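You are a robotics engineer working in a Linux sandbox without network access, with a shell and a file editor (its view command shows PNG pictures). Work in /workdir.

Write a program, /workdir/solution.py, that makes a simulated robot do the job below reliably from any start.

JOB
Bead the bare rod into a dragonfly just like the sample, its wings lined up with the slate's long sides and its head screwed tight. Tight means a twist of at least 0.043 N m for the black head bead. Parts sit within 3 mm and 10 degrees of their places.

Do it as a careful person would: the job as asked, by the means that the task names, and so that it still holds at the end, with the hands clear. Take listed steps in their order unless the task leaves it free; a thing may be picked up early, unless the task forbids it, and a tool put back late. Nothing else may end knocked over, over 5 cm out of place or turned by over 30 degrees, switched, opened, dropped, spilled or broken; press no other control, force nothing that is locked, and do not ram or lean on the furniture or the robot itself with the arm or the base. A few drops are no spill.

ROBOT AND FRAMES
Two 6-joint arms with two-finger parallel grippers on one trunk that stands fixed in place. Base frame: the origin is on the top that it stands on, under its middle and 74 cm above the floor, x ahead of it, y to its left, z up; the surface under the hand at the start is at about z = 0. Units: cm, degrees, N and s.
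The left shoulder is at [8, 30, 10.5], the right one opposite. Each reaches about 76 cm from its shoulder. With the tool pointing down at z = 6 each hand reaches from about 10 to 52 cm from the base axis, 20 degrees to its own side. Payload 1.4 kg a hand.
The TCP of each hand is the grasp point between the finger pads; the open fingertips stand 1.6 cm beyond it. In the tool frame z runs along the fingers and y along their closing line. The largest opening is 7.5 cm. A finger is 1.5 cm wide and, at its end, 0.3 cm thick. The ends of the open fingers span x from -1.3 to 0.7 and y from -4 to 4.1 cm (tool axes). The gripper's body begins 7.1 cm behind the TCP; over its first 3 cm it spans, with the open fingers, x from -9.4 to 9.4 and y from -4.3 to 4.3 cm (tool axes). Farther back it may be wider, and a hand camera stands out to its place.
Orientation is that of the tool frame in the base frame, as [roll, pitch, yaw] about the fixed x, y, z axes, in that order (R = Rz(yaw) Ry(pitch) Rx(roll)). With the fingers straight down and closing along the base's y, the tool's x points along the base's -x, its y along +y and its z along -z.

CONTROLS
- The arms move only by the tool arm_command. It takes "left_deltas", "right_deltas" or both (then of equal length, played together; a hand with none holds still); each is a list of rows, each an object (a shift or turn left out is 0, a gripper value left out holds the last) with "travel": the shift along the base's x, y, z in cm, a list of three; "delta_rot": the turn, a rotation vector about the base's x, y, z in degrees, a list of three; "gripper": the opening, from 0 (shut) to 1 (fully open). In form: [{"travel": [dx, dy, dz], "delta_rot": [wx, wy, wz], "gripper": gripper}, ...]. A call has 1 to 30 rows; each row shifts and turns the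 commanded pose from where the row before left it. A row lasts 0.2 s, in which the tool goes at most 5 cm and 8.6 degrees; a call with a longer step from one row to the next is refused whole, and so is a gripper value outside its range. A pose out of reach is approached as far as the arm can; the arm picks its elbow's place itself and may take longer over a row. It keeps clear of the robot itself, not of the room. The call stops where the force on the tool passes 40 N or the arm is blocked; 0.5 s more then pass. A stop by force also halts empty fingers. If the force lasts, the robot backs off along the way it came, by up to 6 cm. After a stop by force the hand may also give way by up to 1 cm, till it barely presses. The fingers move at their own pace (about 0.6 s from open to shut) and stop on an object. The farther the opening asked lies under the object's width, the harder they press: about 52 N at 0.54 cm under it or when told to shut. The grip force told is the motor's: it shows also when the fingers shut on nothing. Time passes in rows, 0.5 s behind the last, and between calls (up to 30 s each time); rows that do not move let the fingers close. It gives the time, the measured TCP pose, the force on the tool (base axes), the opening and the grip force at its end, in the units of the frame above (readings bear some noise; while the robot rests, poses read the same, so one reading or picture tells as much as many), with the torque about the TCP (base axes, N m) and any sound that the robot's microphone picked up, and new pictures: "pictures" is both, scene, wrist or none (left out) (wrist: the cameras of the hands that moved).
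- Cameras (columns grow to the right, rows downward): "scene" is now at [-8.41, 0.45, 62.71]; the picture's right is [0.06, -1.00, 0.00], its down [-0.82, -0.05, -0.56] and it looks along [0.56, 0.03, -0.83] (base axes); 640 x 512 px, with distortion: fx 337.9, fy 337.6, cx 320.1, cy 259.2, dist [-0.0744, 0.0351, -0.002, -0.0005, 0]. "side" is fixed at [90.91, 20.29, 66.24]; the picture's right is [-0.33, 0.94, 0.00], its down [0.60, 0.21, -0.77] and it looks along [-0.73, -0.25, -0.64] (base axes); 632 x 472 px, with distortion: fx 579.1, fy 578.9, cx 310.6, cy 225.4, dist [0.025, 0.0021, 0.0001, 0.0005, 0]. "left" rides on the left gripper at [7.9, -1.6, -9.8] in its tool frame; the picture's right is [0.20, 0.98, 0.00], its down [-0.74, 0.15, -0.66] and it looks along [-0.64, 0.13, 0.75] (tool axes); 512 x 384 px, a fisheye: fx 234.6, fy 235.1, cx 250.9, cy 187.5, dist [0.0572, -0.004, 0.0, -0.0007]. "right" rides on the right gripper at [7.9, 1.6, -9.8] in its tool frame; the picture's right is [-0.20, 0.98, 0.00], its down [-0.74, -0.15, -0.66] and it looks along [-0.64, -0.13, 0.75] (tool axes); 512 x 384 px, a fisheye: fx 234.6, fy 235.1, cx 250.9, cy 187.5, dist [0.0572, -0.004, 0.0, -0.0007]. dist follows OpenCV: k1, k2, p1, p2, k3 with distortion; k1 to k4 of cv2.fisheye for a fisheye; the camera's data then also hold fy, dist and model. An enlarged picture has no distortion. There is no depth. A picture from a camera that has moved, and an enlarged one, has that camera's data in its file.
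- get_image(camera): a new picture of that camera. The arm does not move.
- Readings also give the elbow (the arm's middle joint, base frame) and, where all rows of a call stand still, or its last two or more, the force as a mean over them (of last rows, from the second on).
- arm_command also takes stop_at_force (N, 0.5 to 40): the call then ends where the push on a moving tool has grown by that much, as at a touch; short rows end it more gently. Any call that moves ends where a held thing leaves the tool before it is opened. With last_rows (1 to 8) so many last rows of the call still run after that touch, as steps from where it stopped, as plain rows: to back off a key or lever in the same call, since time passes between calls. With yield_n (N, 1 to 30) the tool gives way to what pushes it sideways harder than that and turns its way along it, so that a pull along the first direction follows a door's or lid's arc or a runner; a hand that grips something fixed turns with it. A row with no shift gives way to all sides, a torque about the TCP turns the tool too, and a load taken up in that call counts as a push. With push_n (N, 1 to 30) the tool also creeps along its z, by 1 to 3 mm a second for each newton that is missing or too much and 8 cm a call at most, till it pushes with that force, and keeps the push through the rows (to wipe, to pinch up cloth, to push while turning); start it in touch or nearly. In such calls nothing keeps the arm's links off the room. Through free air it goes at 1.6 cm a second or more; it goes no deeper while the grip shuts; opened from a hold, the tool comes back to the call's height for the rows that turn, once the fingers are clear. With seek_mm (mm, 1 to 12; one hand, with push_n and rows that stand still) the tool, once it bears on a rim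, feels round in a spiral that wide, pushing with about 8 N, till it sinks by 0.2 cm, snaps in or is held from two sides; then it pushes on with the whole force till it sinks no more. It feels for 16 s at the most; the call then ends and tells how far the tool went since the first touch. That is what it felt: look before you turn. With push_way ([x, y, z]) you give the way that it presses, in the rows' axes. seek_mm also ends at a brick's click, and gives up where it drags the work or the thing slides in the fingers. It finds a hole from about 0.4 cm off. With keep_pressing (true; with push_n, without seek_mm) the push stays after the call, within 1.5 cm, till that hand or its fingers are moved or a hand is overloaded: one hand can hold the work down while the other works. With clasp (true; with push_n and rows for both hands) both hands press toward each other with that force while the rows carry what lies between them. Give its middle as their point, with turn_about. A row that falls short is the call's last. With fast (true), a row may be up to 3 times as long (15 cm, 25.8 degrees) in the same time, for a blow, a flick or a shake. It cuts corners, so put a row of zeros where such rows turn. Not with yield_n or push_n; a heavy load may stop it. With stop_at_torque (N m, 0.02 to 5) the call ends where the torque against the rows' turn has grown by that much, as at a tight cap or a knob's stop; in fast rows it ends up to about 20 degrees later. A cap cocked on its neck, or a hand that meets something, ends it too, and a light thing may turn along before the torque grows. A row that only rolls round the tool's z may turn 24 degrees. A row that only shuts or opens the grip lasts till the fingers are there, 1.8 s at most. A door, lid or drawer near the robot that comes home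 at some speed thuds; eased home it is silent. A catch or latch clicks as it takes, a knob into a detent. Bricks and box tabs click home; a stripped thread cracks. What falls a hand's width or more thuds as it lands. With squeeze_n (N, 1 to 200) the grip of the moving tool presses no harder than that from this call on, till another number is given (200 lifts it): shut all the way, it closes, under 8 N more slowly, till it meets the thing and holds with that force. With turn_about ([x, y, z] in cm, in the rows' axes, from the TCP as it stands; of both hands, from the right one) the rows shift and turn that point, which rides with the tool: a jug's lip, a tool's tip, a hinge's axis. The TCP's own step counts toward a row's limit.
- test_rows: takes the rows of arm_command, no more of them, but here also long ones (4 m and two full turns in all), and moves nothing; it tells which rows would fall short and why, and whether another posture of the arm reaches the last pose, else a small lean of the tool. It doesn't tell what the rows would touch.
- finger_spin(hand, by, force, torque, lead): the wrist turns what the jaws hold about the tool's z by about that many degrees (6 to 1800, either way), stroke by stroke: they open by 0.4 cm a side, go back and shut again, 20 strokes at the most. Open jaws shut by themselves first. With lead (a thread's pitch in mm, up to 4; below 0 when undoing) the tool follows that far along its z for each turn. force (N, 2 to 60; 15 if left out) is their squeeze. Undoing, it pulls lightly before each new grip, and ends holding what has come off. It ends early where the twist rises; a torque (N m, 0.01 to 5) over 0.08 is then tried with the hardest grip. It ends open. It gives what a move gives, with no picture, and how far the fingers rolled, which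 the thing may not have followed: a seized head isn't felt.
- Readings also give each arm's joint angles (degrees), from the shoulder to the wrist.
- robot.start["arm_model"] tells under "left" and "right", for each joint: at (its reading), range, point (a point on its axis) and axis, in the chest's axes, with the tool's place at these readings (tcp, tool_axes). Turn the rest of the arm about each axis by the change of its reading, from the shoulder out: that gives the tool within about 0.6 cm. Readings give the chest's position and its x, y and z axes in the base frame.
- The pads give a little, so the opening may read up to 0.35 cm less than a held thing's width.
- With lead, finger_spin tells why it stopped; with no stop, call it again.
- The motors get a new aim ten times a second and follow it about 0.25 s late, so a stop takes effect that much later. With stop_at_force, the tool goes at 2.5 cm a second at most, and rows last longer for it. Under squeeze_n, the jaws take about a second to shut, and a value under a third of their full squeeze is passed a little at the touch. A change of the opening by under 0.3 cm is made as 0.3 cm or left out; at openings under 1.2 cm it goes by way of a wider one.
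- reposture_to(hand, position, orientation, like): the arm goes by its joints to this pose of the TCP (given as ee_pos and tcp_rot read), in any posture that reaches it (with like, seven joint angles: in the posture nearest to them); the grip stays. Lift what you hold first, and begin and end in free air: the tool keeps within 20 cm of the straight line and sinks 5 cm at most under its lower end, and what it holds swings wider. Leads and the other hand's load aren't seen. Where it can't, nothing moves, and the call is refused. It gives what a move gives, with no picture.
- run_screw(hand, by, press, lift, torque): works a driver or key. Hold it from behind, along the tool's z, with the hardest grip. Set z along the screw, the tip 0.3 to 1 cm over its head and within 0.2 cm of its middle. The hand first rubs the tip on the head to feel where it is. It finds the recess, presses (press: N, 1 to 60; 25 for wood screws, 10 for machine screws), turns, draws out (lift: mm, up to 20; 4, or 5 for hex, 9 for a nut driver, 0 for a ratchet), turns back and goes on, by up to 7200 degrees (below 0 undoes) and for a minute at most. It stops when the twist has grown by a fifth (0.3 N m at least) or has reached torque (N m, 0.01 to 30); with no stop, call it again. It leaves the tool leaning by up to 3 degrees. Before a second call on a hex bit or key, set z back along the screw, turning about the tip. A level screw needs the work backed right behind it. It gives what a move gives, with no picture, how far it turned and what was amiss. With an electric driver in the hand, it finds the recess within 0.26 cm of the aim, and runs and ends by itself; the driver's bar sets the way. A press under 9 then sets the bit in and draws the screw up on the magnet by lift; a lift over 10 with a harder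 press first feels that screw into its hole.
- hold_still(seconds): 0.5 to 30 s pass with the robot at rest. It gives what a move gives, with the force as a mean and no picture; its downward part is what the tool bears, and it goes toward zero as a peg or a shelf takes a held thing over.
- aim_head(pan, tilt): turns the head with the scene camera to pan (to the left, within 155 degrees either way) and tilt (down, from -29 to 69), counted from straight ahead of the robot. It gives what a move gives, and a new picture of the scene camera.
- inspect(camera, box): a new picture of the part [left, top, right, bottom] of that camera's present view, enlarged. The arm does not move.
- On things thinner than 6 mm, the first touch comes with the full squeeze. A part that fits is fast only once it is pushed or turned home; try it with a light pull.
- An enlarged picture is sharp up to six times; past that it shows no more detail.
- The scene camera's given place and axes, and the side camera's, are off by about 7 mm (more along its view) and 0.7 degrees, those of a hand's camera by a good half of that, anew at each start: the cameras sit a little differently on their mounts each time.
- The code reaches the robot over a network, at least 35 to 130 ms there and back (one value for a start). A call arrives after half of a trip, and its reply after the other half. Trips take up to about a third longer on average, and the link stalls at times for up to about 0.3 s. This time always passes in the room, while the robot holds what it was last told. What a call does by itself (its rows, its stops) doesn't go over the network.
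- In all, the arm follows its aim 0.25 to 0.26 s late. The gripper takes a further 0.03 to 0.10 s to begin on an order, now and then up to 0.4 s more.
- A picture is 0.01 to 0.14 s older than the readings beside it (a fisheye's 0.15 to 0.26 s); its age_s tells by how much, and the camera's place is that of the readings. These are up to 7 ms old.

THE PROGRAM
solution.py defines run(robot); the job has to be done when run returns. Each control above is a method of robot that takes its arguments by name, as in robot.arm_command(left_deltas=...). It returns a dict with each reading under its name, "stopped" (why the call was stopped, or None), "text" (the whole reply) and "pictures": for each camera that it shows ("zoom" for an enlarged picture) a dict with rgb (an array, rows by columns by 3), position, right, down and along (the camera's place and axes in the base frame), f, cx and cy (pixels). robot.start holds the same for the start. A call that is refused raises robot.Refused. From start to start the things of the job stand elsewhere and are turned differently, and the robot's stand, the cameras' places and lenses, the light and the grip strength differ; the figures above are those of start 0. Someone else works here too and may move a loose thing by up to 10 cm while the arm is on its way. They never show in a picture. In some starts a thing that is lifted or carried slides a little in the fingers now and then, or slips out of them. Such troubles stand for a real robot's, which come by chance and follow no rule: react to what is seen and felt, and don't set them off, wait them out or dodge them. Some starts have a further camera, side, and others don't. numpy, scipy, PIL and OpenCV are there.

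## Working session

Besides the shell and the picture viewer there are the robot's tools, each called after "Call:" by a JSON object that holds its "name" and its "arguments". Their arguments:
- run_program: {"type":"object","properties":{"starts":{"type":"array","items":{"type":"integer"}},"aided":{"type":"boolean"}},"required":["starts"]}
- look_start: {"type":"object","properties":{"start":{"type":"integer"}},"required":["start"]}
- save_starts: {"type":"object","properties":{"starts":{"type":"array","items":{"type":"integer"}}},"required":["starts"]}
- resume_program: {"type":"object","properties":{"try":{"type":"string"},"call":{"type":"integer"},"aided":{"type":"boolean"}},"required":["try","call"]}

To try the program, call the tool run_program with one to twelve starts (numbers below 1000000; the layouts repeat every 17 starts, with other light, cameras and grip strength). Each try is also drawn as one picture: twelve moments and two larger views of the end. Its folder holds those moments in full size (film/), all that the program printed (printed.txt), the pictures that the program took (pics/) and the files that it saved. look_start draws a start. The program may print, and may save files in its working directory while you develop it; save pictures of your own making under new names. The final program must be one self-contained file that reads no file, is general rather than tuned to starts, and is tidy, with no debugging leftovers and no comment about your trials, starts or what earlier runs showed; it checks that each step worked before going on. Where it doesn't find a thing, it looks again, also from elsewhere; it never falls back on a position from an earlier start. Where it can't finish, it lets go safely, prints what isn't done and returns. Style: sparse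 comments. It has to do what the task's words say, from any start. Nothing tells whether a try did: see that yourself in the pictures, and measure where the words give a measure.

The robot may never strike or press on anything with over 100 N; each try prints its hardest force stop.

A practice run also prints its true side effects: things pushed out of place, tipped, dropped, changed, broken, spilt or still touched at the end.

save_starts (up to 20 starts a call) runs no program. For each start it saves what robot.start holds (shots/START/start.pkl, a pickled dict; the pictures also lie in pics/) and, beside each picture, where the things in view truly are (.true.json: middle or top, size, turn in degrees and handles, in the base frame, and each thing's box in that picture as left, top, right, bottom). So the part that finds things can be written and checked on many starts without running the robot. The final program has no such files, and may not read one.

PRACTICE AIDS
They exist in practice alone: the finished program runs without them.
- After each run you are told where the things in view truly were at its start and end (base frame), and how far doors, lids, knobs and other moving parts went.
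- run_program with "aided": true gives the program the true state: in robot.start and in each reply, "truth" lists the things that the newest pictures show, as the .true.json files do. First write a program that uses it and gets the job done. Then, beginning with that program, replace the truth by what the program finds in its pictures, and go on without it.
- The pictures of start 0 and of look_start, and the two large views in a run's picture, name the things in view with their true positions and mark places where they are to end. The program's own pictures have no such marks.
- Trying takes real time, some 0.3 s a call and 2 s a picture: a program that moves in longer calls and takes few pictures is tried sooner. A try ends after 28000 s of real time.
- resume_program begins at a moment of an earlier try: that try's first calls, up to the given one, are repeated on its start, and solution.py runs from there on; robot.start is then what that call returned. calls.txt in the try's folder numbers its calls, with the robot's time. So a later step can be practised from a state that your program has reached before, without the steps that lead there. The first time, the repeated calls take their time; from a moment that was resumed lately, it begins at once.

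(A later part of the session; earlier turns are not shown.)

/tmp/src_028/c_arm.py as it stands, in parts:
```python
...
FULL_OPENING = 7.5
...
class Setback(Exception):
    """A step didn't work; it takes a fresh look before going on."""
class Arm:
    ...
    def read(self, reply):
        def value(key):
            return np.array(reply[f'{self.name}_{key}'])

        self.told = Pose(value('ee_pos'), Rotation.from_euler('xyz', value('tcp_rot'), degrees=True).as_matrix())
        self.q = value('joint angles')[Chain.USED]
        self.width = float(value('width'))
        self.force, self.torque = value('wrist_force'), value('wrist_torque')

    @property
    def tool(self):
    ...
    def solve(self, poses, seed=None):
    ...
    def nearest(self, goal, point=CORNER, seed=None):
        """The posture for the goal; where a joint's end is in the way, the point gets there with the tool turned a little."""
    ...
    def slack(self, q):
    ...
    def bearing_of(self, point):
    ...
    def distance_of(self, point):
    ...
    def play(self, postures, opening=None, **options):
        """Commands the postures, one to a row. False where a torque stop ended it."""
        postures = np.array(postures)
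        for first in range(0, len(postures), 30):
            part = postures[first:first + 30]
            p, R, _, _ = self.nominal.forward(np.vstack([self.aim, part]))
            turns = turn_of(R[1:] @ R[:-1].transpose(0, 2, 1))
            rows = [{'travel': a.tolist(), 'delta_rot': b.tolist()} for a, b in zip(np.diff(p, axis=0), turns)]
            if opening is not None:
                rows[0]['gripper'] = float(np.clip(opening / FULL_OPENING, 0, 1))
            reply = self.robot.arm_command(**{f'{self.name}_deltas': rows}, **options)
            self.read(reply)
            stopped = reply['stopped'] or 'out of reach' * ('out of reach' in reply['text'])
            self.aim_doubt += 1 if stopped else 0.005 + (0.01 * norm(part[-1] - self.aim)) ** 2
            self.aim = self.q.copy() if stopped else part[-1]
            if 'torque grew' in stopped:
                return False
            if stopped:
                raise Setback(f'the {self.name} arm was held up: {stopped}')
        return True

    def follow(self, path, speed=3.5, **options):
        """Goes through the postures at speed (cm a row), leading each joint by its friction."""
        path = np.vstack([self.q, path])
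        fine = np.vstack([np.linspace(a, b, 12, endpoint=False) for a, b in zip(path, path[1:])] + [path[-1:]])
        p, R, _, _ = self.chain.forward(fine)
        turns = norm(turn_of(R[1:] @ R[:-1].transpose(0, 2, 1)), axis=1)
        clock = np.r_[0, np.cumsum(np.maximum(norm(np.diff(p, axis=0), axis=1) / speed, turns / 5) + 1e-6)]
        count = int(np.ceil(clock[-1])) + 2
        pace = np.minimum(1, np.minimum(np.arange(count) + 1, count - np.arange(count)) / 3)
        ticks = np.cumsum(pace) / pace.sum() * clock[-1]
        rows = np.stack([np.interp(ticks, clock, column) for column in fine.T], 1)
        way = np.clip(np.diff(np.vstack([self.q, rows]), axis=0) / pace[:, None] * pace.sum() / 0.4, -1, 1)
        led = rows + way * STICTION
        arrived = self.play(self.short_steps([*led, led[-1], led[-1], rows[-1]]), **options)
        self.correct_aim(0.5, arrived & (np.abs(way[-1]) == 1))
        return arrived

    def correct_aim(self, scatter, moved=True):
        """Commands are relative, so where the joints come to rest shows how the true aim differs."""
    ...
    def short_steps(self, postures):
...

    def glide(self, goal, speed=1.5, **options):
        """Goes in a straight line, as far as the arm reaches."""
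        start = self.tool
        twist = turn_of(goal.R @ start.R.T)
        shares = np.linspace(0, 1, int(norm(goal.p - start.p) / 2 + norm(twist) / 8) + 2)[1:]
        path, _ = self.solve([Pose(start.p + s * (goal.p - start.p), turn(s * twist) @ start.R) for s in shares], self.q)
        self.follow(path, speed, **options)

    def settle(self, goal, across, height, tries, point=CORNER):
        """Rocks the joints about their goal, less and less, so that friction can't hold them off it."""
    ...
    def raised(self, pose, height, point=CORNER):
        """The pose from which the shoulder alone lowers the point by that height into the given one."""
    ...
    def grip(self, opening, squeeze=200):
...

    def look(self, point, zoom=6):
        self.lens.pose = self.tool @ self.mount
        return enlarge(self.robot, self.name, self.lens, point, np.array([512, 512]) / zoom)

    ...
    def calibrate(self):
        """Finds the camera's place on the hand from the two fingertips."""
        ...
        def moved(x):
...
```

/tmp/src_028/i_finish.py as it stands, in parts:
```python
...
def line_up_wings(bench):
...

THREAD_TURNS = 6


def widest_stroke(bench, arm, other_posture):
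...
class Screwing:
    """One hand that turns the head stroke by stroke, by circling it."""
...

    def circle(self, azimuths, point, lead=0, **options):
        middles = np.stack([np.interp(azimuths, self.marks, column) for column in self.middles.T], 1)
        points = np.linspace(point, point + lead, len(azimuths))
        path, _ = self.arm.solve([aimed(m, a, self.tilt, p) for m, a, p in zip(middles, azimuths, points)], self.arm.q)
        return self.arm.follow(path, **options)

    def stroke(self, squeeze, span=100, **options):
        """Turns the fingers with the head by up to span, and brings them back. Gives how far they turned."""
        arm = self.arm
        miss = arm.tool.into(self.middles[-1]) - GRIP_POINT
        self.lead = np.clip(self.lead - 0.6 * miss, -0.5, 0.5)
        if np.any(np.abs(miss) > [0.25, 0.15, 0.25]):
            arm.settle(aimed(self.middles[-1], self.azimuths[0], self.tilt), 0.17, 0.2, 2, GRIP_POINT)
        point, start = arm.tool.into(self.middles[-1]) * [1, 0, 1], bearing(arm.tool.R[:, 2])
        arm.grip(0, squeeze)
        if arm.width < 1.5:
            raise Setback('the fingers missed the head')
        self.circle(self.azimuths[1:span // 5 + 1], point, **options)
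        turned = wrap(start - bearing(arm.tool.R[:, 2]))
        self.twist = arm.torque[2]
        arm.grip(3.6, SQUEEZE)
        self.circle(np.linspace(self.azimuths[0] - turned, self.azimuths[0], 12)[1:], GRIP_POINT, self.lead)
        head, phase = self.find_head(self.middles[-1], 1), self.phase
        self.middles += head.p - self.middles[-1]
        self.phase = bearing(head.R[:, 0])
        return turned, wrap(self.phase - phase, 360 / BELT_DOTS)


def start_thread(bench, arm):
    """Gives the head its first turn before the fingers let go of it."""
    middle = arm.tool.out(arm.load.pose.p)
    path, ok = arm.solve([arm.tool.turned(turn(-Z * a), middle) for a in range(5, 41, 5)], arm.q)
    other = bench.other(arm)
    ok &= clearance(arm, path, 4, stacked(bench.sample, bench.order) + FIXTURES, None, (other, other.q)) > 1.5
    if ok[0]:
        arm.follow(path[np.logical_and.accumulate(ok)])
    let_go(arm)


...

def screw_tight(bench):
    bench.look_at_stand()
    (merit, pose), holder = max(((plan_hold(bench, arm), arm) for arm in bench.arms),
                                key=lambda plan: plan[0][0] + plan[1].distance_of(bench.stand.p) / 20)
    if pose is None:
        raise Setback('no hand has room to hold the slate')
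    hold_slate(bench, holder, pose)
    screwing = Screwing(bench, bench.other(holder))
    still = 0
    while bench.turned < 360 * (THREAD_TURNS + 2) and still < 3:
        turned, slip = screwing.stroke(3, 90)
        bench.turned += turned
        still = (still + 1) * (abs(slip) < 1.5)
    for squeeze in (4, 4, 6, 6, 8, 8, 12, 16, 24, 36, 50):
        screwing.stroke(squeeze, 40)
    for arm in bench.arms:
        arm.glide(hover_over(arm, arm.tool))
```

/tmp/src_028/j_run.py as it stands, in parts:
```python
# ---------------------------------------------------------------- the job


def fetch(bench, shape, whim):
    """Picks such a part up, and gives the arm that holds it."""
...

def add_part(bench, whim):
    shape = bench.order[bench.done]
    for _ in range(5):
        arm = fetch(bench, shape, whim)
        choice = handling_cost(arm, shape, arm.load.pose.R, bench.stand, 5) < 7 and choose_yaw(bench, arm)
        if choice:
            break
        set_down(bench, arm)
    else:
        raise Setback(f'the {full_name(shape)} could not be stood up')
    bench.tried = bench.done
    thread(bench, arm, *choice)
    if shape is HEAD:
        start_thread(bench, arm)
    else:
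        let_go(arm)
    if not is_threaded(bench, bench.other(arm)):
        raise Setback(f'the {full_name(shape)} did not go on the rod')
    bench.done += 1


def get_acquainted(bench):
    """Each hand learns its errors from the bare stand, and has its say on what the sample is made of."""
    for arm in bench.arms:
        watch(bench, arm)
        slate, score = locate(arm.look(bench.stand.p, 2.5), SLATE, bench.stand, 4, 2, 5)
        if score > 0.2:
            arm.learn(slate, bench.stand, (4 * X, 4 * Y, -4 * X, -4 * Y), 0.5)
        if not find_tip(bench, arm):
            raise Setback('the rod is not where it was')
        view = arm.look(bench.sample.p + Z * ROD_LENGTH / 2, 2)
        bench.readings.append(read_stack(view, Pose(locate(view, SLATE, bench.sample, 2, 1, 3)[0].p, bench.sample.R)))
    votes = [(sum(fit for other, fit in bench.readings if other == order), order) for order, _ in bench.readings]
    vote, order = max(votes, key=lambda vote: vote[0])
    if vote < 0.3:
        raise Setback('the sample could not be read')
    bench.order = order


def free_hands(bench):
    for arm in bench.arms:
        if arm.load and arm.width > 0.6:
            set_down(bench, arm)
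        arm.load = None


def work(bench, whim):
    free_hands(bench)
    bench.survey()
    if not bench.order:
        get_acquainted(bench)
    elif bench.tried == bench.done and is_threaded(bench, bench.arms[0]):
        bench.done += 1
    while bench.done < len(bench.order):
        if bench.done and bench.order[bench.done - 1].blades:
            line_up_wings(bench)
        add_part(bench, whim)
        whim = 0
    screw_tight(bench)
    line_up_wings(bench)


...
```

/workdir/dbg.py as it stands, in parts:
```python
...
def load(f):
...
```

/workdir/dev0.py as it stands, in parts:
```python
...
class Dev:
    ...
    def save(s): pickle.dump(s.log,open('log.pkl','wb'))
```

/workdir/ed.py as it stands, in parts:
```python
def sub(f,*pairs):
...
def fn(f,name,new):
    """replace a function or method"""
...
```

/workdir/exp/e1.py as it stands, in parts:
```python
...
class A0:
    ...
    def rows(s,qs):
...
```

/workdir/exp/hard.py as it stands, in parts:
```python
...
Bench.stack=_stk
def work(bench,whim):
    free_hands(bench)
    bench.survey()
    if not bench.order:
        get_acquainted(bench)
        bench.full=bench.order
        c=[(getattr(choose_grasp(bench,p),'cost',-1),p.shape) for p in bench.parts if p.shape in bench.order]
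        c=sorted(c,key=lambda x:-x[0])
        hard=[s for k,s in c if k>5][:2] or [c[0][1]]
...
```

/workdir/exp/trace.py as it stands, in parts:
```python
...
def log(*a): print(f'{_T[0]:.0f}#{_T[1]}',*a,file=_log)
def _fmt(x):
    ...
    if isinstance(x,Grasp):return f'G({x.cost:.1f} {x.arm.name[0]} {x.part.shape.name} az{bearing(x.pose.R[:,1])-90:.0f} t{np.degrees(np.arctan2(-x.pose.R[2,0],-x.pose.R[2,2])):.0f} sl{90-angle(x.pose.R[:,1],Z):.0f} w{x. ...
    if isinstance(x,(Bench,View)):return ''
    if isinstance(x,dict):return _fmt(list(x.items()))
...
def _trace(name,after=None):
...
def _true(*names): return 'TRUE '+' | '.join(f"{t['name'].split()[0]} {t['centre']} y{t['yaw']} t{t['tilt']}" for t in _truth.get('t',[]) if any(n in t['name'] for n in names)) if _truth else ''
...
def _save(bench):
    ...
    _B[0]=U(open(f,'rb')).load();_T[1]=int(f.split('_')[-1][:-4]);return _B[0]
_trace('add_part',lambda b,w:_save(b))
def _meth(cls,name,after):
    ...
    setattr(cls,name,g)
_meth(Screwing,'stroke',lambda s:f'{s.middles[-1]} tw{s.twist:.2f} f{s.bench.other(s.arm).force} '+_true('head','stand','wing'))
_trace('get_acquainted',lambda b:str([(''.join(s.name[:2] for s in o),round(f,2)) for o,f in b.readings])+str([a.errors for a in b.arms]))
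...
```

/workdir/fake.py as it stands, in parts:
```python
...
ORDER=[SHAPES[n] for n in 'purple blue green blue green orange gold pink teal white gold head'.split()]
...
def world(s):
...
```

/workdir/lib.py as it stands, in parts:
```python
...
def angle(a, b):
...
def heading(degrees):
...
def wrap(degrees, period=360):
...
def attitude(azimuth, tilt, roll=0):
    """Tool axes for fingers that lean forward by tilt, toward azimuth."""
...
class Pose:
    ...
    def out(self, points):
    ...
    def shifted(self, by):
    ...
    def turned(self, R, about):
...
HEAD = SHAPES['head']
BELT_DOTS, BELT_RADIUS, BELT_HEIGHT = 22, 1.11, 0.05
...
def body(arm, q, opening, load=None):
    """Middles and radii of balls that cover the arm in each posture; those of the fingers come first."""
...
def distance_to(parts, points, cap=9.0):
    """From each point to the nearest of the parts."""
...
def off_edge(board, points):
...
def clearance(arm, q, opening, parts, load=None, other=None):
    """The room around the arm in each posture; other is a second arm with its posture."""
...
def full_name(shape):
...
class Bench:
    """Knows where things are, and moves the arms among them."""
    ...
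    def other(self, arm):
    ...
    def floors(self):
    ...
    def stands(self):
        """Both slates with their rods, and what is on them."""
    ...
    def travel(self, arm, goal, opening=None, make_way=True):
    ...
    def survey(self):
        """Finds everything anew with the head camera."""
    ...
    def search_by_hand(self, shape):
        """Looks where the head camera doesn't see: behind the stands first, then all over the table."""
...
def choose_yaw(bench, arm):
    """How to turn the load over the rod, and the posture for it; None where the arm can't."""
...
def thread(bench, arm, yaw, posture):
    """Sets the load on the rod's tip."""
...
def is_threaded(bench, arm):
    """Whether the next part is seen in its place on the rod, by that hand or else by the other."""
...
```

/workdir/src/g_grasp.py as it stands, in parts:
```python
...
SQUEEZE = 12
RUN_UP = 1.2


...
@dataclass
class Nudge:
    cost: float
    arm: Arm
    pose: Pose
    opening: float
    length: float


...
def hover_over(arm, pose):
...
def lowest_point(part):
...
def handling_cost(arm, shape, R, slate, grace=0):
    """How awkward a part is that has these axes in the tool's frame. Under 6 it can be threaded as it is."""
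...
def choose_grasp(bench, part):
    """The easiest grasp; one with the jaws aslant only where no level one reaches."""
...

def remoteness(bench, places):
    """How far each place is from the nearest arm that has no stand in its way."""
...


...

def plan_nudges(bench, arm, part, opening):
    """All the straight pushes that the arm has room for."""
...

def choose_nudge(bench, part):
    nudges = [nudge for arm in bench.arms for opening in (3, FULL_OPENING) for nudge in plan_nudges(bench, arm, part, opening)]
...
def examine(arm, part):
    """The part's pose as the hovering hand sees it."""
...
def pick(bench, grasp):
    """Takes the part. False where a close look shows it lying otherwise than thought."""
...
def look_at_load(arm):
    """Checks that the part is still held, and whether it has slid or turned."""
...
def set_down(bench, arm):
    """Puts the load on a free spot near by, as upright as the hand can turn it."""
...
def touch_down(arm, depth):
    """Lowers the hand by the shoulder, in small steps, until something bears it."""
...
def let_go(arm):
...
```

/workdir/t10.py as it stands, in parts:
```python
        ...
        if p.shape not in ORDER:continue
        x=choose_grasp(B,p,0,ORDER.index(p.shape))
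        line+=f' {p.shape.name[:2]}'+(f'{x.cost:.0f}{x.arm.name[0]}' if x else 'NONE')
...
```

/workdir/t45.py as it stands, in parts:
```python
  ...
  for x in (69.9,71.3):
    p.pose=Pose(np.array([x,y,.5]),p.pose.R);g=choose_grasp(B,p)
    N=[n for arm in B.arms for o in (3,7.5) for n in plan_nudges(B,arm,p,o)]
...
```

```bash
cd /workdir && cp src/g_grasp.py /tmp/g_grasp_push.py && cat > /tmp/e4.py <<'E'
from ed import *
import re
fn('src/g_grasp.py','against','''def resting_on(part, R):
    """The tool's pose with the back of its lower finger on top of the part."""
    top = part.pose.p + Z * (part.pose.p[2] - lowest_point(part))
    return Pose(top - R @ finger_back(R), R)


def finger_back(R):
    return np.array([-0.3, -np.sign(R[2, 1]) * (FULL_OPENING / 2 + 0.6), 0.6])
''')
fn('src/g_grasp.py','plan_nudges','''def plan_drags(bench, arm, part):
    """All the straight drags that the arm has room for."""
    poses = [resting_on(part, attitude(arm.bearing_of(part.pose.p) + swing, DRAG_TILT, roll))
             for swing in range(-44, 45, 4) for roll in (90, -90)]
    poses, ways = map(np.array, zip(*[(pose, heading(way)) for pose in poses for way in range(80, 281, 4)]))
    things, drags, worst = bench.things(part), [], np.zeros(len(poses))
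    least = min(distance_to(things, part.pose.p), off_edge(bench.board, part.pose.p), part.shape.radius + 1.2) - 0.2
    for length in np.arange(0, 19, 1.5):
        q, ok = arm.solve([pose.shifted(length * way) for pose, way in zip(poses, ways)])
        places, (middles, radii) = part.pose.p + length * ways, body(arm, q, FULL_OPENING)
        room = clearance(arm, q, FULL_OPENING, things)
        ok &= np.all(distance_to(bench.floors(), middles) - radii > np.where(radii > 1.2, 0.7, -0.1), 1) & (room > 1.5)
        ok &= (np.minimum(distance_to(things, places), off_edge(bench.board, places)) > least) & (arm.slack(q) > 3)
        worst = np.maximum(worst, np.maximum(0, 3.5 - room) + 20 / np.maximum(arm.slack(q), 1))[ok]
        poses, ways, places = poses[ok], ways[ok], places[ok]
        if not ok.any():
            break
        costs = np.maximum(62, remoteness(bench, places)) + length / 20 + worst
        drags += [Drag(cost, arm, pose, length * way) for cost, pose, way in zip(costs, poses, ways) if length > 2]
    return drags
''')
fn('src/g_grasp.py','choose_nudge','''def choose_drag(bench, part):
    return min((drag for arm in bench.arms for drag in plan_drags(bench, arm, part)), key=lambda drag: drag.cost, default=None)
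''')
fn('src/g_grasp.py','nudge','''def draw_near(bench, part, drag):
    """Lays a finger on a part that is too far off for the jaws, and slides it closer."""
    arm, point = drag.arm, finger_back(drag.pose.R)
    bench.travel(arm, arm.nearest(drag.pose.shifted(3 * Z)), FULL_OPENING)
    pose = drag.pose.shifted(examine(arm, part).p - part.pose.p)
    arm.settle(arm.raised(pose, 1.5, point), 0.3, 0.8, 3, point)
    touch_down(arm, 3)
    start = arm.tool.shifted(-DRAG_DEPTH * Z)
    arm.follow(arm.solve([start.shifted(share * drag.shift) for share in np.linspace(0, 1, 10)], arm.q)[0], 0.5)
    arm.glide(arm.raised(arm.tool, 4))
''')
sub('src/g_grasp.py','''class Nudge:
    cost: float
    arm: Arm
    pose: Pose
    opening: float
    length: float
''','''class Drag:
    cost: float
    arm: Arm
    pose: Pose
    shift: np.ndarray
''','RUN_UP = 1.2\n','DRAG_TILT, DRAG_DEPTH = 68, 0.3\n')

sub('src/c_arm.py','''        """Commands the postures, one to a row. False where a torque stop ended it."""''','''        """Commands the postures, one to a row."""''',
'''            if 'torque grew' in stopped:
                return False
''','',
'''held up: {stopped}')
        return True
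''','''held up: {stopped}')
''',
'''        arrived = self.play(self.short_steps([*led, led[-1], led[-1], rows[-1]]), **options)
        self.correct_aim(0.5, arrived & (np.abs(way[-1]) == 1))
        return arrived
''','''        self.play(self.short_steps([*led, led[-1], led[-1], rows[-1]]), opening)
        self.correct_aim(0.5, np.abs(way[-1]) == 1)
''','def follow(self, path, speed=3.5, **options):','def follow(self, path, speed=3.5, opening=None):',
'def glide(self, goal, speed=1.5, **options):','def glide(self, goal, speed=1.5):','self.follow(path, speed, **options)','self.follow(path, speed)',
'''        self.force, self.torque = value('wrist_force'), value('wrist_torque')
''','',
'''    def look(self, point, zoom=6):''','''    def back_off(self):
        """Takes a load straight up, and empty fingers back off what they were at."""
        if not self.load and 0.6 < self.width < 3:
            self.grip(self.width + 1.6)
        self.glide(self.tool.shifted(3 * Z if self.load else 1.5 * Z - 3 * self.tool.R[:, 2]))

    def look(self, point, zoom=6):''')
sub('src/i_finish.py','''THREAD_TURNS = 6
''','''THREAD_TURNS = 6
RUNNING_SQUEEZE, TIGHTENING_SQUEEZE = 3, 12  # the pads slip on the head at about 0.0085 N m for each newton
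''','lead=0, **options):','lead=0):','return self.arm.follow(path, **options)','self.arm.follow(path)',
'''    def stroke(self, squeeze, span=100, **options):
        """Turns the fingers with the head by up to span, and brings them back. Gives how far they turned."""''',
'''    def stroke(self, squeeze, span):
        """Turns the fingers by up to span, and brings them back open. Tells whether the head's dots have moved."""''',
'point, **options)','point)','''        self.twist = arm.torque[2]
''','''        self.bench.turned += turned
''','''        return turned, wrap(self.phase - phase, 360 / BELT_DOTS)''','''        return abs(wrap(self.phase - phase, 360 / BELT_DOTS)) > 1.8''')
s=open('src/i_finish.py').read()
s=s[:s.index('    screwing = Screwing(')]+'''    screwing, still = Screwing(bench, bench.other(holder)), 0
    limit = max(bench.turned + 360 * 3, 360 * 2 * THREAD_TURNS)
    while not bench.tight:
        if bench.turned > limit:
            raise Setback('the head does not come tight')
        if still < (2 if bench.turned > 360 * (THREAD_TURNS - 1) else 4):
            still = 0 if screwing.stroke(RUNNING_SQUEEZE, 90) else still + 1
        else:
            bench.tight, still = not any(screwing.stroke(TIGHTENING_SQUEEZE, span) for span in (40, 25)), still - 1
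    for arm in (screwing.arm, holder):
        arm.glide(hover_over(arm, arm.tool))
'''
s=s.replace('''def screw_tight(bench):
''','''def screw_tight(bench):
    """Runs the head down lightly. It is tight once the pads slip on it under twice the twist that is asked for."""
''')
open('src/i_finish.py','w').write(s)

s=open('src/j_run.py').read()
acq=s[s.index('def get_acquainted'):s.index('def free_hands')]
open('src/j_run.py','w').write('''# ---------------------------------------------------------------- the job


'''+acq+'''def gather(bench):
    """Slides the parts closer that the jaws can't reach."""
    for _ in range(4):
        far = [part for part in bench.parts if part.shape in bench.order[bench.done:] and remoteness(bench, part.pose.p) > 66
               and getattr(choose_grasp(bench, part), 'cost', np.inf) > 8]
        drags = [(part, drag) for part in far if (drag := choose_drag(bench, part))]
        if not drags:
            return
        draw_near(bench, *drags[0])
        bench.survey()


def fetch(bench, shape):
    """Picks such a part up, and gives the arm that holds it."""
    if not any(part.shape is shape for part in bench.parts):
        bench.search_by_hand(shape)
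    for _ in range(4):
        parts = sorted((part for part in bench.parts if part.shape is shape), key=lambda part: -part.score)
        grasps = [choose_grasp(bench, part) for part in parts[:bench.order[bench.done:].count(shape)]]
        if not any(grasps):
            raise Setback(f'no hand can reach the {full_name(shape)}')
        grasp = max(filter(None, grasps), key=lambda g: g.cost)
        if pick(bench, grasp):
            return grasp.arm
    raise Setback(f'the lie of the {full_name(shape)} is not clear')


def add_part(bench):
    shape = bench.order[bench.done]
    for _ in range(5):
        arm = next((arm for arm in bench.arms if arm.load), None) or fetch(bench, shape)
        choice = handling_cost(arm, shape, arm.load.pose.R, bench.stand, 5) < 7 and choose_yaw(bench, arm)
        if choice:
            break
        set_down(bench, arm)
    else:
        raise Setback(f'the {full_name(shape)} could not be stood up')
    bench.tried = bench.done
    thread(bench, arm, *choice)
    if shape is HEAD:
        start_thread(bench, arm)
    let_go(arm)
    if not is_threaded(bench, bench.other(arm)):
        raise Setback(f'the {full_name(shape)} did not go on the rod')
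    bench.done += 1


def free_hands(bench, keep_wings=False):
    """Takes the hands off the work and has them put down what they hold. Wings topple easily, so they may be kept."""
    for arm in bench.arms if bench.stand else ():
        if arm.width < 0.6:
            arm.load = None
        if clearance(arm, arm.q, arm.width, bench.floors() + bench.stands(), arm.load)[0] < 1.5:
            arm.back_off()
    for arm in bench.arms:
        if arm.load:
            look_at_load(arm)
            bench.tried = None
            if not (keep_wings and arm.load.shape.blades):
                set_down(bench, arm)


def work(bench):
    free_hands(bench, keep_wings=bench.whim < 1.2)
    bench.survey()
    if not bench.order:
        get_acquainted(bench)
    elif bench.tried == bench.done and is_threaded(bench, bench.arms[0]):
        bench.done += 1
    if not any(arm.load for arm in bench.arms):
        gather(bench)
    while bench.done < len(bench.order):
        if bench.done and bench.order[bench.done - 1].blades and not any(arm.load for arm in bench.arms):
            line_up_wings(bench)
        add_part(bench)
        bench.whim = 0
    if not bench.tight:
        screw_tight(bench)
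    line_up_wings(bench)


def left_undone(bench):
    if not bench.order:
        return 'nothing is threaded'
    if bench.done < len(bench.order):
        return 'the rod lacks the ' + ', '.join(map(full_name, bench.order[bench.done:]))
    return 'the wings are not lined up' if bench.tight else 'the head is not screwed tight'


def succeeds(bench, step):
    try:
        step(bench)
    except (Setback, bench.robot.Refused, ValueError, IndexError, cv2.error) as trouble:
        print(f'Setback: {trouble}.')
        return False
    return True


def run(robot):
    bench, failures = Bench(robot), []
    for arm in bench.arms:
        arm.calibrate()
    while len(failures) < 16 and failures.count(bench.done) < 5:
        bench.whim = 0.5 * failures.count(bench.done)
        if succeeds(bench, work):
            print('The dragonfly is finished.')
            return
        failures.append(bench.done)
    for _ in range(3):
        if succeeds(bench, free_hands) and succeeds(bench, Bench.park_both):
            break
    print(f'Not done: {left_undone(bench)}.')
''')
sub('src/i_finish.py','''        arm.follow(path[np.logical_and.accumulate(ok)])
    let_go(arm)
''','''        arm.follow(path[np.logical_and.accumulate(ok)])
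''')
sub('exp/trace.py',"_trace('add_part',lambda b,w:_save(b))","_trace('add_part',lambda b:_save(b))\n_trace('choose_drag');_trace('draw_near',lambda b,p,d:_true(p.shape.name))\n_rd=Arm.read\ndef _read(s,r):_rd(s,r);s.force=np.array(r[s.name+'_wrist_force'])\nArm.read=_read"," tw{s.twist:.2f}"," ph{s.phase%(360/22):.1f} T{s.bench.turned:.0f}",
"    if isinstance(x,(Bench,View))","    if isinstance(x,Drag):return f'D({x.cost:.1f} {x.arm.name[0]} {_fmt(x.pose)} {x.shift})'\n    if isinstance(x,(Bench,View))")
sub('exp/hard.py','def work(bench,whim):','def work(bench):','add_part(bench, whim)','add_part(bench)','        whim = 0','        bench.whim = 0','free_hands(bench)','free_hands(bench,bench.whim<1.2)')
sub('t10.py','choose_grasp(B,p,0,ORDER.index(p.shape))','choose_grasp(B,p)')
E
PYTHONPATH=. python /tmp/e4.py; python build.py; python -V; cat > t41.py <<'E'
from fake import *
import time
B=Bench(Rb)
for s in (2,6,16):
    B.board,B.stand,B.sample,B.parts=world(s);B.order=ORDER
    p=max((p for p in B.parts if p.shape in ORDER),key=lambda p:min(a.distance_of(p.pose.p) for a in B.arms))
    for k in range(4):
        g=choose_grasp(B,p);t0=time.time()
        print(s,B.done,p.pose.p.round(1),'rem',remoteness(B,p.pose.p).round(1),'grasp',g and (round(g.cost,1),g.arm.name,round(90-angle(g.pose.R[:,1],Z))))
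        if g and g.cost<6:break
        c=choose_drag(B,p)
        if not c:print('   none');break
        d=c.shift;q,ok=c.arm.solve([c.pose,c.pose.shifted(d)])
        print('   ',round(c.cost,1),c.arm.name,d,q[0].round(),q[-1].round(),clearance(c.arm,q,7.5,B.things(p)).round(1),f'{time.time()-t0:.0f}s')
        p.pose=p.pose.shifted(d)
for s in range(17):
    B.board,B.stand,B.sample,B.parts=world(s)
    print(s,[(p.shape.name,round(float(remoteness(B,p.pose.p)),1),round(angle(p.pose.R[:,2],Z)),round(float(getattr(choose_grasp(B,p),'cost',99)),1)) for p in B.parts if p.shape in ORDER and remoteness(B,p.pose.p)>64])
E
OMP_NUM_THREADS=1 python t41.py
```

```text
Python 3.13.15
2 0 [71.3  4.5  0.5] rem 73.8 grasp (np.float64(27.9), 'left', -24)
    68.9 right [ -0.63 -17.99   0.  ] [26. 74. 39. -0. 96. 92.] [  8.  55.  75. -18.  79.  86.] [3.5 5.2] 2s
2 0 [ 70.7 -13.5   0.5] rem 66.8 grasp (np.float64(1.0), 'right', 0)
6 0 [74.9  2.5  1. ] rem 76.2 grasp None
   none
16 0 [69.1 -1.7  1.5] rem 69.2 grasp (np.float64(14.2), 'right', -8)
    64.8 right [-7.21 -2.07  0.  ] [ 31.  63.  58.  -7. 108. -83.] [ 34.  46.  90. -22. 110. -82.] [3.9 1.7] 3s
16 0 [61.9 -3.8  1.5] rem 61.7 grasp (np.float64(0.3), 'right', 0)
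0 []
1 [('gold', 66.4, 0, 0.3)]
2 [('gold', 73.8, 0, 27.9)]
3 [('gold', 67.7, 0, 0.4)]
4 [('green', 64.6, 0, 0.3)]
5 [('green', 67.0, 0, 1.5)]
6 [('head', 76.2, 0, 99.0)]
7 [('head', 69.7, 0, 4.5)]
8 []
9 []
10 [('green', 70.6, 0, 6.0)]
11 []
12 []
13 [('green', 64.6, 0, 0.2)]
14 [('green', 69.5, 0, 1.9), ('gold', 67.0, 0, 0.3)]
15 [('gold', 68.0, 0, 0.6)]
16 [('gold', 69.2, 0, 14.2)]
```

```bash
cd /workdir && cat > /tmp/e5.py <<'E'
from ed import *
sub('src/j_run.py','''        far = [part for part in bench.parts if part.shape in bench.order[bench.done:] and remoteness(bench, part.pose.p) > 66
               and getattr(choose_grasp(bench, part), 'cost', np.inf) > 8]
''','''        far = [part for part in bench.parts if part.shape in bench.order[bench.done:] and is_far(bench, part)]
''')
sub('src/g_grasp.py','''def remoteness(''','''def is_far(bench, part):
    if min(arm.distance_of(part.pose.p) for arm in bench.arms) < 66.5:
        return False
    grasp = choose_grasp(bench, part)
    return not grasp or grasp.cost > 7 or abs(grasp.pose.R[2, 1]) > 0.1


def remoteness(''')
E
PYTHONPATH=. python /tmp/e5.py; cat > exp/drag.py <<'E'
_dn=draw_near
def draw_near(bench,part,drag):
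    arm, point = drag.arm, finger_back(drag.pose.R)
    def snap(t):
        v=arm.look(arm.tool.out(point),3);Image.fromarray((v.rgb*255).astype(np.uint8)).save(f'dbg/{v.call:04d}_000_{t}.jpg')
        log(t,arm.tool.out(point),arm.force,arm.width,_true(part.shape.name))
    bench.travel(arm, arm.nearest(drag.pose.shifted(3 * Z)), FULL_OPENING)
    pose = drag.pose.shifted(examine(arm, part).p - part.pose.p)
    arm.settle(arm.raised(pose, 1.5, point), 0.3, 0.8, 3, point);snap('above')
    touch_down(arm, 3);snap('down')
    start = arm.tool.shifted(-DRAG_DEPTH * Z)
    arm.follow(arm.solve([start.shifted(share * drag.shift) for share in np.linspace(0, 1, 10)], arm.q)[0], 0.5);snap('end')
    arm.glide(arm.raised(arm.tool, 4))
def work(bench):
    global DRAG_TILT,finger_back
    free_hands(bench);bench.survey()
    if not bench.order:get_acquainted(bench)
    if int(abs(bench.robot.start['left_ee_pos'][0])*100+.5)%2:
        DRAG_TILT=58
        finger_back=lambda R:np.array([0.1, -np.sign(R[2, 1]) * (FULL_OPENING / 2 + 0.3), 1.3])
    log('TILT',DRAG_TILT)
    part=[p for p in bench.parts if p.shape in bench.order and is_far(bench,p)][0]
    draw_near(bench,part,choose_drag(bench,part))
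def succeeds(b,s):
    try:s(b)
    except Exception as e:print(repr(e))
    return True
E
python build.py exp/trace.py exp/drag.py
```

```text
(no output)
```

Call:
{"name": "run_program", "arguments": {"starts": [2,19,36,16,33,50], "aided": true}}

```text
start 2: the program ran to its end; ended at 63 s after 43 calls; force stops 0; side effects: none; picture: runs/029_start2/film.png
truly, at the start (base frame, cm): slate rod stand middle [37.5, 5.5, 9.5], turned 0.0 degrees; purple bead middle [56.3, 7.4, 1.8], turned -149.0 degrees; blue bead middle [17.8, 6.9, 1.7], turned -101.0 degrees; green bead middle [17.9, -5.0, 1.7], turned 30.0 degrees; blue bead middle [37.6, -0.7, 1.7], turned -18.0 degrees; green bead middle [53.2, -5.6, 1.7], turned 130.0 degrees; orange bead middle [52.7, 8.1, 1.7], turned -111.0 degrees; gold spacer bead middle [27.4, 3.3, 1.5], turned -46.0 degrees; pink wing pair middle [38.3, 13.8, 2.2], turned 10.0 degrees; large teal bead middle [25.6, -5.5, 1.8], turned 95.0 degrees; white wing pair middle [20.5, 16.0, 3.5], turned 0.0 degrees; gold spacer bead middle [71.3, 4.5, 0.5], turned -130.0 degrees; black head bead middle [46.4, -6.9, 2.0], turned 126.0 degrees; sample dragonfly middle [54.0, 15.5, 10.2], turned 0.0 degrees; cream bead board middle [37.5, 6.5, 1.5], turned 0.0 degrees; yellow bead middle [54.0, 4.0, 1.7], turned 0.0 degrees
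truly, at the end (base frame, cm): slate rod stand middle [37.5, 5.5, 9.5], turned 0.0 degrees; purple bead middle [56.3, 7.4, 1.8], turned -149.0 degrees; blue bead middle [17.8, 6.9, 1.7], turned -101.0 degrees; green bead middle [17.9, -5.0, 1.7], turned 30.0 degrees; blue bead middle [37.6, -0.7, 1.7], turned -18.0 degrees; green bead middle [53.2, -5.6, 1.7], turned 130.0 degrees; orange bead middle [52.7, 8.1, 1.7], turned -111.0 degrees; gold spacer bead middle [27.4, 3.3, 1.5], turned -46.0 degrees; pink wing pair middle [38.3, 13.8, 2.2], turned 10.0 degrees; large teal bead middle [25.6, -5.5, 1.8], turned 95.0 degrees; white wing pair middle [20.5, 16.0, 3.5], turned 0.0 degrees; gold spacer bead middle [70.1, -3.4, 0.5], turned -120.0 degrees; black head bead middle [46.4, -6.9, 2.0], turned 126.0 degrees; red bead middle [22.0, -1.5, 1.7], turned 0.0 degrees; cream bead board middle [37.5, 6.5, 1.5], turned 0.0 degrees; yellow bead middle [54.0, 4.0, 1.7], turned 0.0 degrees
The dragonfly is finished.
time [63.4, 43] done 0

start 19: the program ran to its end; ended at 62 s after 40 calls; force stops 0; side effects: none; picture: runs/029_start19/film.png
truly, at the start (base frame, cm): slate rod stand middle [37.5, 5.5, 9.5], turned 0.0 degrees; purple bead middle [56.3, 7.4, 1.8], turned -149.0 degrees; blue bead middle [17.8, 6.9, 1.7], turned -101.0 degrees; green bead middle [17.9, -5.0, 1.7], turned 30.0 degrees; blue bead middle [37.6, -0.7, 1.7], turned -18.0 degrees; green bead middle [53.2, -5.6, 1.7], turned 130.0 degrees; orange bead middle [52.7, 8.1, 1.7], turned -111.0 degrees; gold spacer bead middle [27.4, 3.3, 1.5], turned -46.0 degrees; pink wing pair middle [38.3, 13.8, 2.2], turned 10.0 degrees; large teal bead middle [25.6,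 -5.5, 1.8], turned 95.0 degrees; white wing pair middle [20.5, 16.0, 3.5], turned 0.0 degrees; gold spacer bead middle [71.3, 4.5, 0.5], turned -130.0 degrees; black head bead middle [46.4, -6.9, 2.0], turned 126.0 degrees; sample dragonfly middle [54.0, 15.5, 10.2], turned 0.0 degrees; cream bead board middle [37.5, 6.5, 1.5], turned 0.0 degrees; yellow bead middle [54.0, 4.0, 1.7], turned 0.0 degrees
truly, at the end (base frame, cm): slate rod stand middle [37.5, 5.5, 9.5], turned 0.0 degrees; purple bead middle [56.3, 7.4, 1.8], turned -149.0 degrees; blue bead middle [17.8, 6.9, 1.7], turned -101.0 degrees; green bead middle [17.9, -5.0, 1.7], turned 30.0 degrees; blue bead middle [37.6, -0.7, 1.7], turned -18.0 degrees; green bead middle [53.2, -5.6, 1.7], turned 130.0 degrees; orange bead middle [52.7, 8.1, 1.7], turned -111.0 degrees; gold spacer bead middle [27.4, 3.3, 1.5], turned -46.0 degrees; pink wing pair middle [38.3, 13.8, 2.2], turned 10.0 degrees; large teal bead middle [25.6, -5.5, 1.8], turned 95.0 degrees; white wing pair middle [20.5, 16.0, 3.5], turned 0.0 degrees; gold spacer bead middle [71.2, 4.6, 0.5], turned -130.0 degrees; black head bead middle [46.4, -6.9, 2.0], turned 126.0 degrees; red bead middle [22.0, -1.5, 1.7], turned 0.0 degrees; yellow bead middle [54.0, 4.0, 1.7], turned 0.0 degrees; cream bead board middle [37.5, 6.5, 1.5], turned 0.0 degrees
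The dragonfly is finished.
time [61.6, 40] done 0

start 36: the program ran to its end; ended at 55 s after 38 calls; force stops 0; side effects: none; picture: runs/029_start36/film.png
truly, at the start (base frame, cm): slate rod stand middle [37.5, 5.5, 9.5], turned 0.0 degrees; purple bead middle [56.3, 7.4, 1.8], turned -149.0 degrees; blue bead middle [17.8, 6.9, 1.7], turned -101.0 degrees; green bead middle [17.9, -5.0, 1.7], turned 30.0 degrees; blue bead middle [37.6, -0.7, 1.7], turned -18.0 degrees; green bead middle [53.2, -5.6, 1.7], turned 130.0 degrees; orange bead middle [52.7, 8.1, 1.7], turned -111.0 degrees; gold spacer bead middle [27.4, 3.3, 1.5], turned -46.0 degrees; pink wing pair middle [38.3, 13.8, 2.2], turned 10.0 degrees; large teal bead middle [25.6, -5.5, 1.8], turned 95.0 degrees; white wing pair middle [20.5, 16.0, 3.5], turned 0.0 degrees; gold spacer bead middle [71.3, 4.5, 0.5], turned -130.0 degrees; black head bead middle [46.4, -6.9, 2.0], turned 126.0 degrees; sample dragonfly middle [54.0, 15.5, 10.2], turned 0.0 degrees; cream bead board middle [37.5, 6.5, 1.5], turned 0.0 degrees; yellow bead middle [54.0, 4.0, 1.7], turned 0.0 degrees
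truly, at the end (base frame, cm): slate rod stand middle [37.5, 5.5, 9.5], turned 0.0 degrees; purple bead middle [56.3, 7.4, 1.8], turned -149.0 degrees; blue bead middle [17.8, 6.9, 1.7], turned -101.0 degrees; green bead middle [17.9, -5.0, 1.7], turned 30.0 degrees; blue bead middle [37.6, -0.7, 1.7], turned -18.0 degrees; green bead middle [53.2, -5.6, 1.7], turned 130.0 degrees; orange bead middle [52.7, 8.1, 1.7], turned -111.0 degrees; gold spacer bead middle [27.4, 3.3, 1.5], turned -46.0 degrees; pink wing pair middle [38.3, 13.8, 2.2], turned 10.0 degrees; large teal bead middle [25.6, -5.5, 1.8], turned 95.0 degrees; white wing pair middle [20.5, 16.0, 3.5], turned 0.0 degrees; gold spacer bead middle [71.3, 4.5, 0.5], turned -130.0 degrees; black head bead middle [46.4, -6.9, 2.0], turned 126.0 degrees; red bead middle [22.0, -1.5, 1.7], turned 0.0 degrees; yellow bead middle [54.0, 4.0, 1.7], turned 0.0 degrees; sample dragonfly middle [54.0, 15.5, 10.2], turned 0.0 degrees
The dragonfly is finished.
time [54.7, 38] done 0

start 16: the program ran to its end; ended at 27 s after 27 calls; force stops 0; side effects: none; picture: runs/029_start16/film.png
truly, at the start (base frame, cm): slate rod stand middle [39.9, 6.1, 9.5], turned -3.0 degrees; purple bead middle [54.4, 9.1, 1.8], turned 5.0 degrees; blue bead middle [23.8, 7.7, 1.7], turned 54.0 degrees; green bead middle [23.2, -7.3, 0.7], turned 92.0 degrees; blue bead middle [14.1, 3.4, 1.7], turned 146.0 degrees; green bead middle [37.9, -1.2, 1.7], turned -42.0 degrees; orange bead middle [38.0, 13.4, 1.7], turned -20.0 degrees; gold spacer bead middle [48.3, 9.1, 1.5], turned 18.0 degrees; pink wing pair middle [30.7, 9.2, 2.2], turned 104.0 degrees; large teal bead middle [32.1, -3.9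, 1.8], turned 69.0 degrees; white wing pair middle [23.5, 17.5, 3.5], turned -3.0 degrees; gold spacer bead middle [69.1, -1.7, 1.5], turned -39.0 degrees; black head bead middle [60.3, -8.0, 2.0], turned -163.0 degrees; sample dragonfly middle [56.9, 15.3, 10.2], turned -3.0 degrees; cream bead board middle [40.0, 7.1, 1.5], turned -3.0 degrees; yellow bead middle [56.3, 3.8, 1.7], turned -3.0 degrees
truly, at the end (base frame, cm): slate rod stand middle [39.9, 6.1, 9.5], turned -3.0 degrees; purple bead middle [54.4, 9.1, 1.8], turned 5.0 degrees; blue bead middle [23.8, 7.7, 1.7], turned 54.0 degrees; green bead middle [23.2, -7.3, 0.7], turned 92.0 degrees; blue bead middle [14.1, 3.4, 1.7], turned 146.0 degrees; green bead middle [37.9, -1.2, 1.7], turned -42.0 degrees; orange bead middle [38.0, 13.4, 1.7], turned -20.0 degrees; gold spacer bead middle [48.3, 9.1, 1.5], turned 18.0 degrees; pink wing pair middle [30.7, 9.2, 2.2], turned 104.0 degrees; large teal bead middle [32.1, -3.9, 1.8], turned 69.0 degrees; white wing pair middle [23.5, 17.5, 3.5], turned -3.0 degrees; gold spacer bead middle [69.1, -1.7, 1.5], turned -39.0 degrees; black head bead middle [60.3, -8.0, 2.0], turned -163.0 degrees; red bead middle [24.1, -0.1, 1.7], turned -3.0 degrees; cream bead board middle [40.0, 7.1, 1.5], turned -3.0 degrees; sample dragonfly middle [56.9, 15.3, 10.2], turned -3.0 degrees
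AttributeError("'NoneType' object has no attribute 'arm'")
The dragonfly is finished.
time [26.4, 27] done 0

start 33: the program ran to its end; ended at 34 s after 28 calls; force stops 0; side effects: none; picture: runs/029_start33/film.png
truly, at the start (base frame, cm): slate rod stand middle [39.9, 6.1, 9.5], turned -3.0 degrees; purple bead middle [54.4, 9.1, 1.8], turned 5.0 degrees; blue bead middle [23.8, 7.7, 1.7], turned 54.0 degrees; green bead middle [23.2, -7.3, 0.7], turned 92.0 degrees; blue bead middle [14.1, 3.4, 1.7], turned 146.0 degrees; green bead middle [37.9, -1.2, 1.7], turned -42.0 degrees; orange bead middle [38.0, 13.4, 1.7], turned -20.0 degrees; gold spacer bead middle [48.3, 9.1, 1.5], turned 18.0 degrees; pink wing pair middle [30.7, 9.2, 2.2], turned 104.0 degrees; large teal bead middle [32.1, -3.9, 1.8], turned 69.0 degrees; white wing pair middle [23.5, 17.5, 3.5], turned -3.0 degrees; gold spacer bead middle [69.1, -1.7, 1.5], turned -39.0 degrees; black head bead middle [60.3, -8.0, 2.0], turned -163.0 degrees; sample dragonfly middle [56.9, 15.3, 10.2], turned -3.0 degrees; cream bead board middle [40.0, 7.1, 1.5], turned -3.0 degrees; yellow bead middle [56.3, 3.8, 1.7], turned -3.0 degrees
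truly, at the end (base frame, cm): slate rod stand middle [39.9, 6.1, 9.5], turned -3.0 degrees; purple bead middle [54.4, 9.1, 1.8], turned 5.0 degrees; blue bead middle [23.8, 7.7, 1.7], turned 54.0 degrees; green bead middle [23.2, -7.3, 0.7], turned 92.0 degrees; blue bead middle [14.1, 3.4, 1.7], turned 146.0 degrees; green bead middle [37.9, -1.2, 1.7], turned -42.0 degrees; orange bead middle [38.0, 13.4, 1.7], turned -20.0 degrees; gold spacer bead middle [48.3, 9.1, 1.5], turned 18.0 degrees; pink wing pair middle [30.7, 9.2, 2.2], turned 104.0 degrees; large teal bead middle [32.1, -3.9, 1.8], turned 69.0 degrees; white wing pair middle [23.5, 17.5, 3.5], turned -3.0 degrees; gold spacer bead middle [69.1, -1.7, 1.5], turned -39.0 degrees; black head bead middle [60.3, -8.0, 2.0], turned -163.0 degrees; red bead middle [24.1, -0.1, 1.7], turned -3.0 degrees; cream bead board middle [40.0, 7.1, 1.5], turned -3.0 degrees; yellow bead middle [56.3, 3.8, 1.7], turned -3.0 degrees
AttributeError("'NoneType' object has no attribute 'arm'")
The dragonfly is finished.
time [33.2, 28] done 0

start 50: the program ran to its end; ended at 28 s after 27 calls; force stops 0; side effects: none; picture: runs/029_start50/film.png
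truly, at the start (base frame, cm): slate rod stand middle [39.9, 6.1, 9.5], turned -3.0 degrees; purple bead middle [54.4, 9.1, 1.8], turned 5.0 degrees; blue bead middle [23.8, 7.7, 1.7], turned 54.0 degrees; green bead middle [23.2, -7.3, 0.7], turned 92.0 degrees; blue bead middle [14.1, 3.4, 1.7], turned 146.0 degrees; green bead middle [37.9, -1.2, 1.7], turned -42.0 degrees; orange bead middle [38.0, 13.4, 1.7], turned -20.0 degrees; gold spacer bead middle [48.3, 9.1, 1.5], turned 18.0 degrees; pink wing pair middle [30.7, 9.2, 2.2], turned 104.0 degrees; large teal bead middle [32.1, -3.9, 1.8], turned 69.0 degrees; white wing pair middle [23.5, 17.5, 3.5], turned -3.0 degrees; gold spacer bead middle [69.1, -1.7, 1.5], turned -39.0 degrees; black head bead middle [60.3, -8.0, 2.0], turned -163.0 degrees; sample dragonfly middle [56.9, 15.3, 10.2], turned -3.0 degrees; cream bead board middle [40.0, 7.1, 1.5], turned -3.0 degrees; yellow bead middle [56.3, 3.8, 1.7], turned -3.0 degrees
truly, at the end (base frame, cm): slate rod stand middle [39.9, 6.1, 9.5], turned -3.0 degrees; purple bead middle [54.4, 9.1, 1.8], turned 5.0 degrees; blue bead middle [23.8, 7.7, 1.7], turned 54.0 degrees; green bead middle [23.2, -7.3, 0.7], turned 92.0 degrees; blue bead middle [14.1, 3.4, 1.7], turned 146.0 degrees; green bead middle [37.9, -1.2, 1.7], turned -42.0 degrees; orange bead middle [38.0, 13.4, 1.7], turned -20.0 degrees; gold spacer bead middle [48.3, 9.1, 1.5], turned 18.0 degrees; pink wing pair middle [30.7, 9.2, 2.2], turned 104.0 degrees; large teal bead middle [32.1, -3.9, 1.8], turned 69.0 degrees; white wing pair middle [23.5, 17.5, 3.5], turned -3.0 degrees; gold spacer bead middle [69.1, -1.7, 1.5], turned -39.0 degrees; black head bead middle [60.3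, -8.0, 2.0], turned -163.0 degrees; red bead middle [24.1, -0.1, 1.7], turned -3.0 degrees; cream bead board middle [40.0, 7.1, 1.5], turned -3.0 degrees; yellow bead middle [56.3, 3.8, 1.7], turned -3.0 degrees
AttributeError("'NoneType' object has no attribute 'arm'")
The dragonfly is finished.
time [27.7, 27] done 0
```

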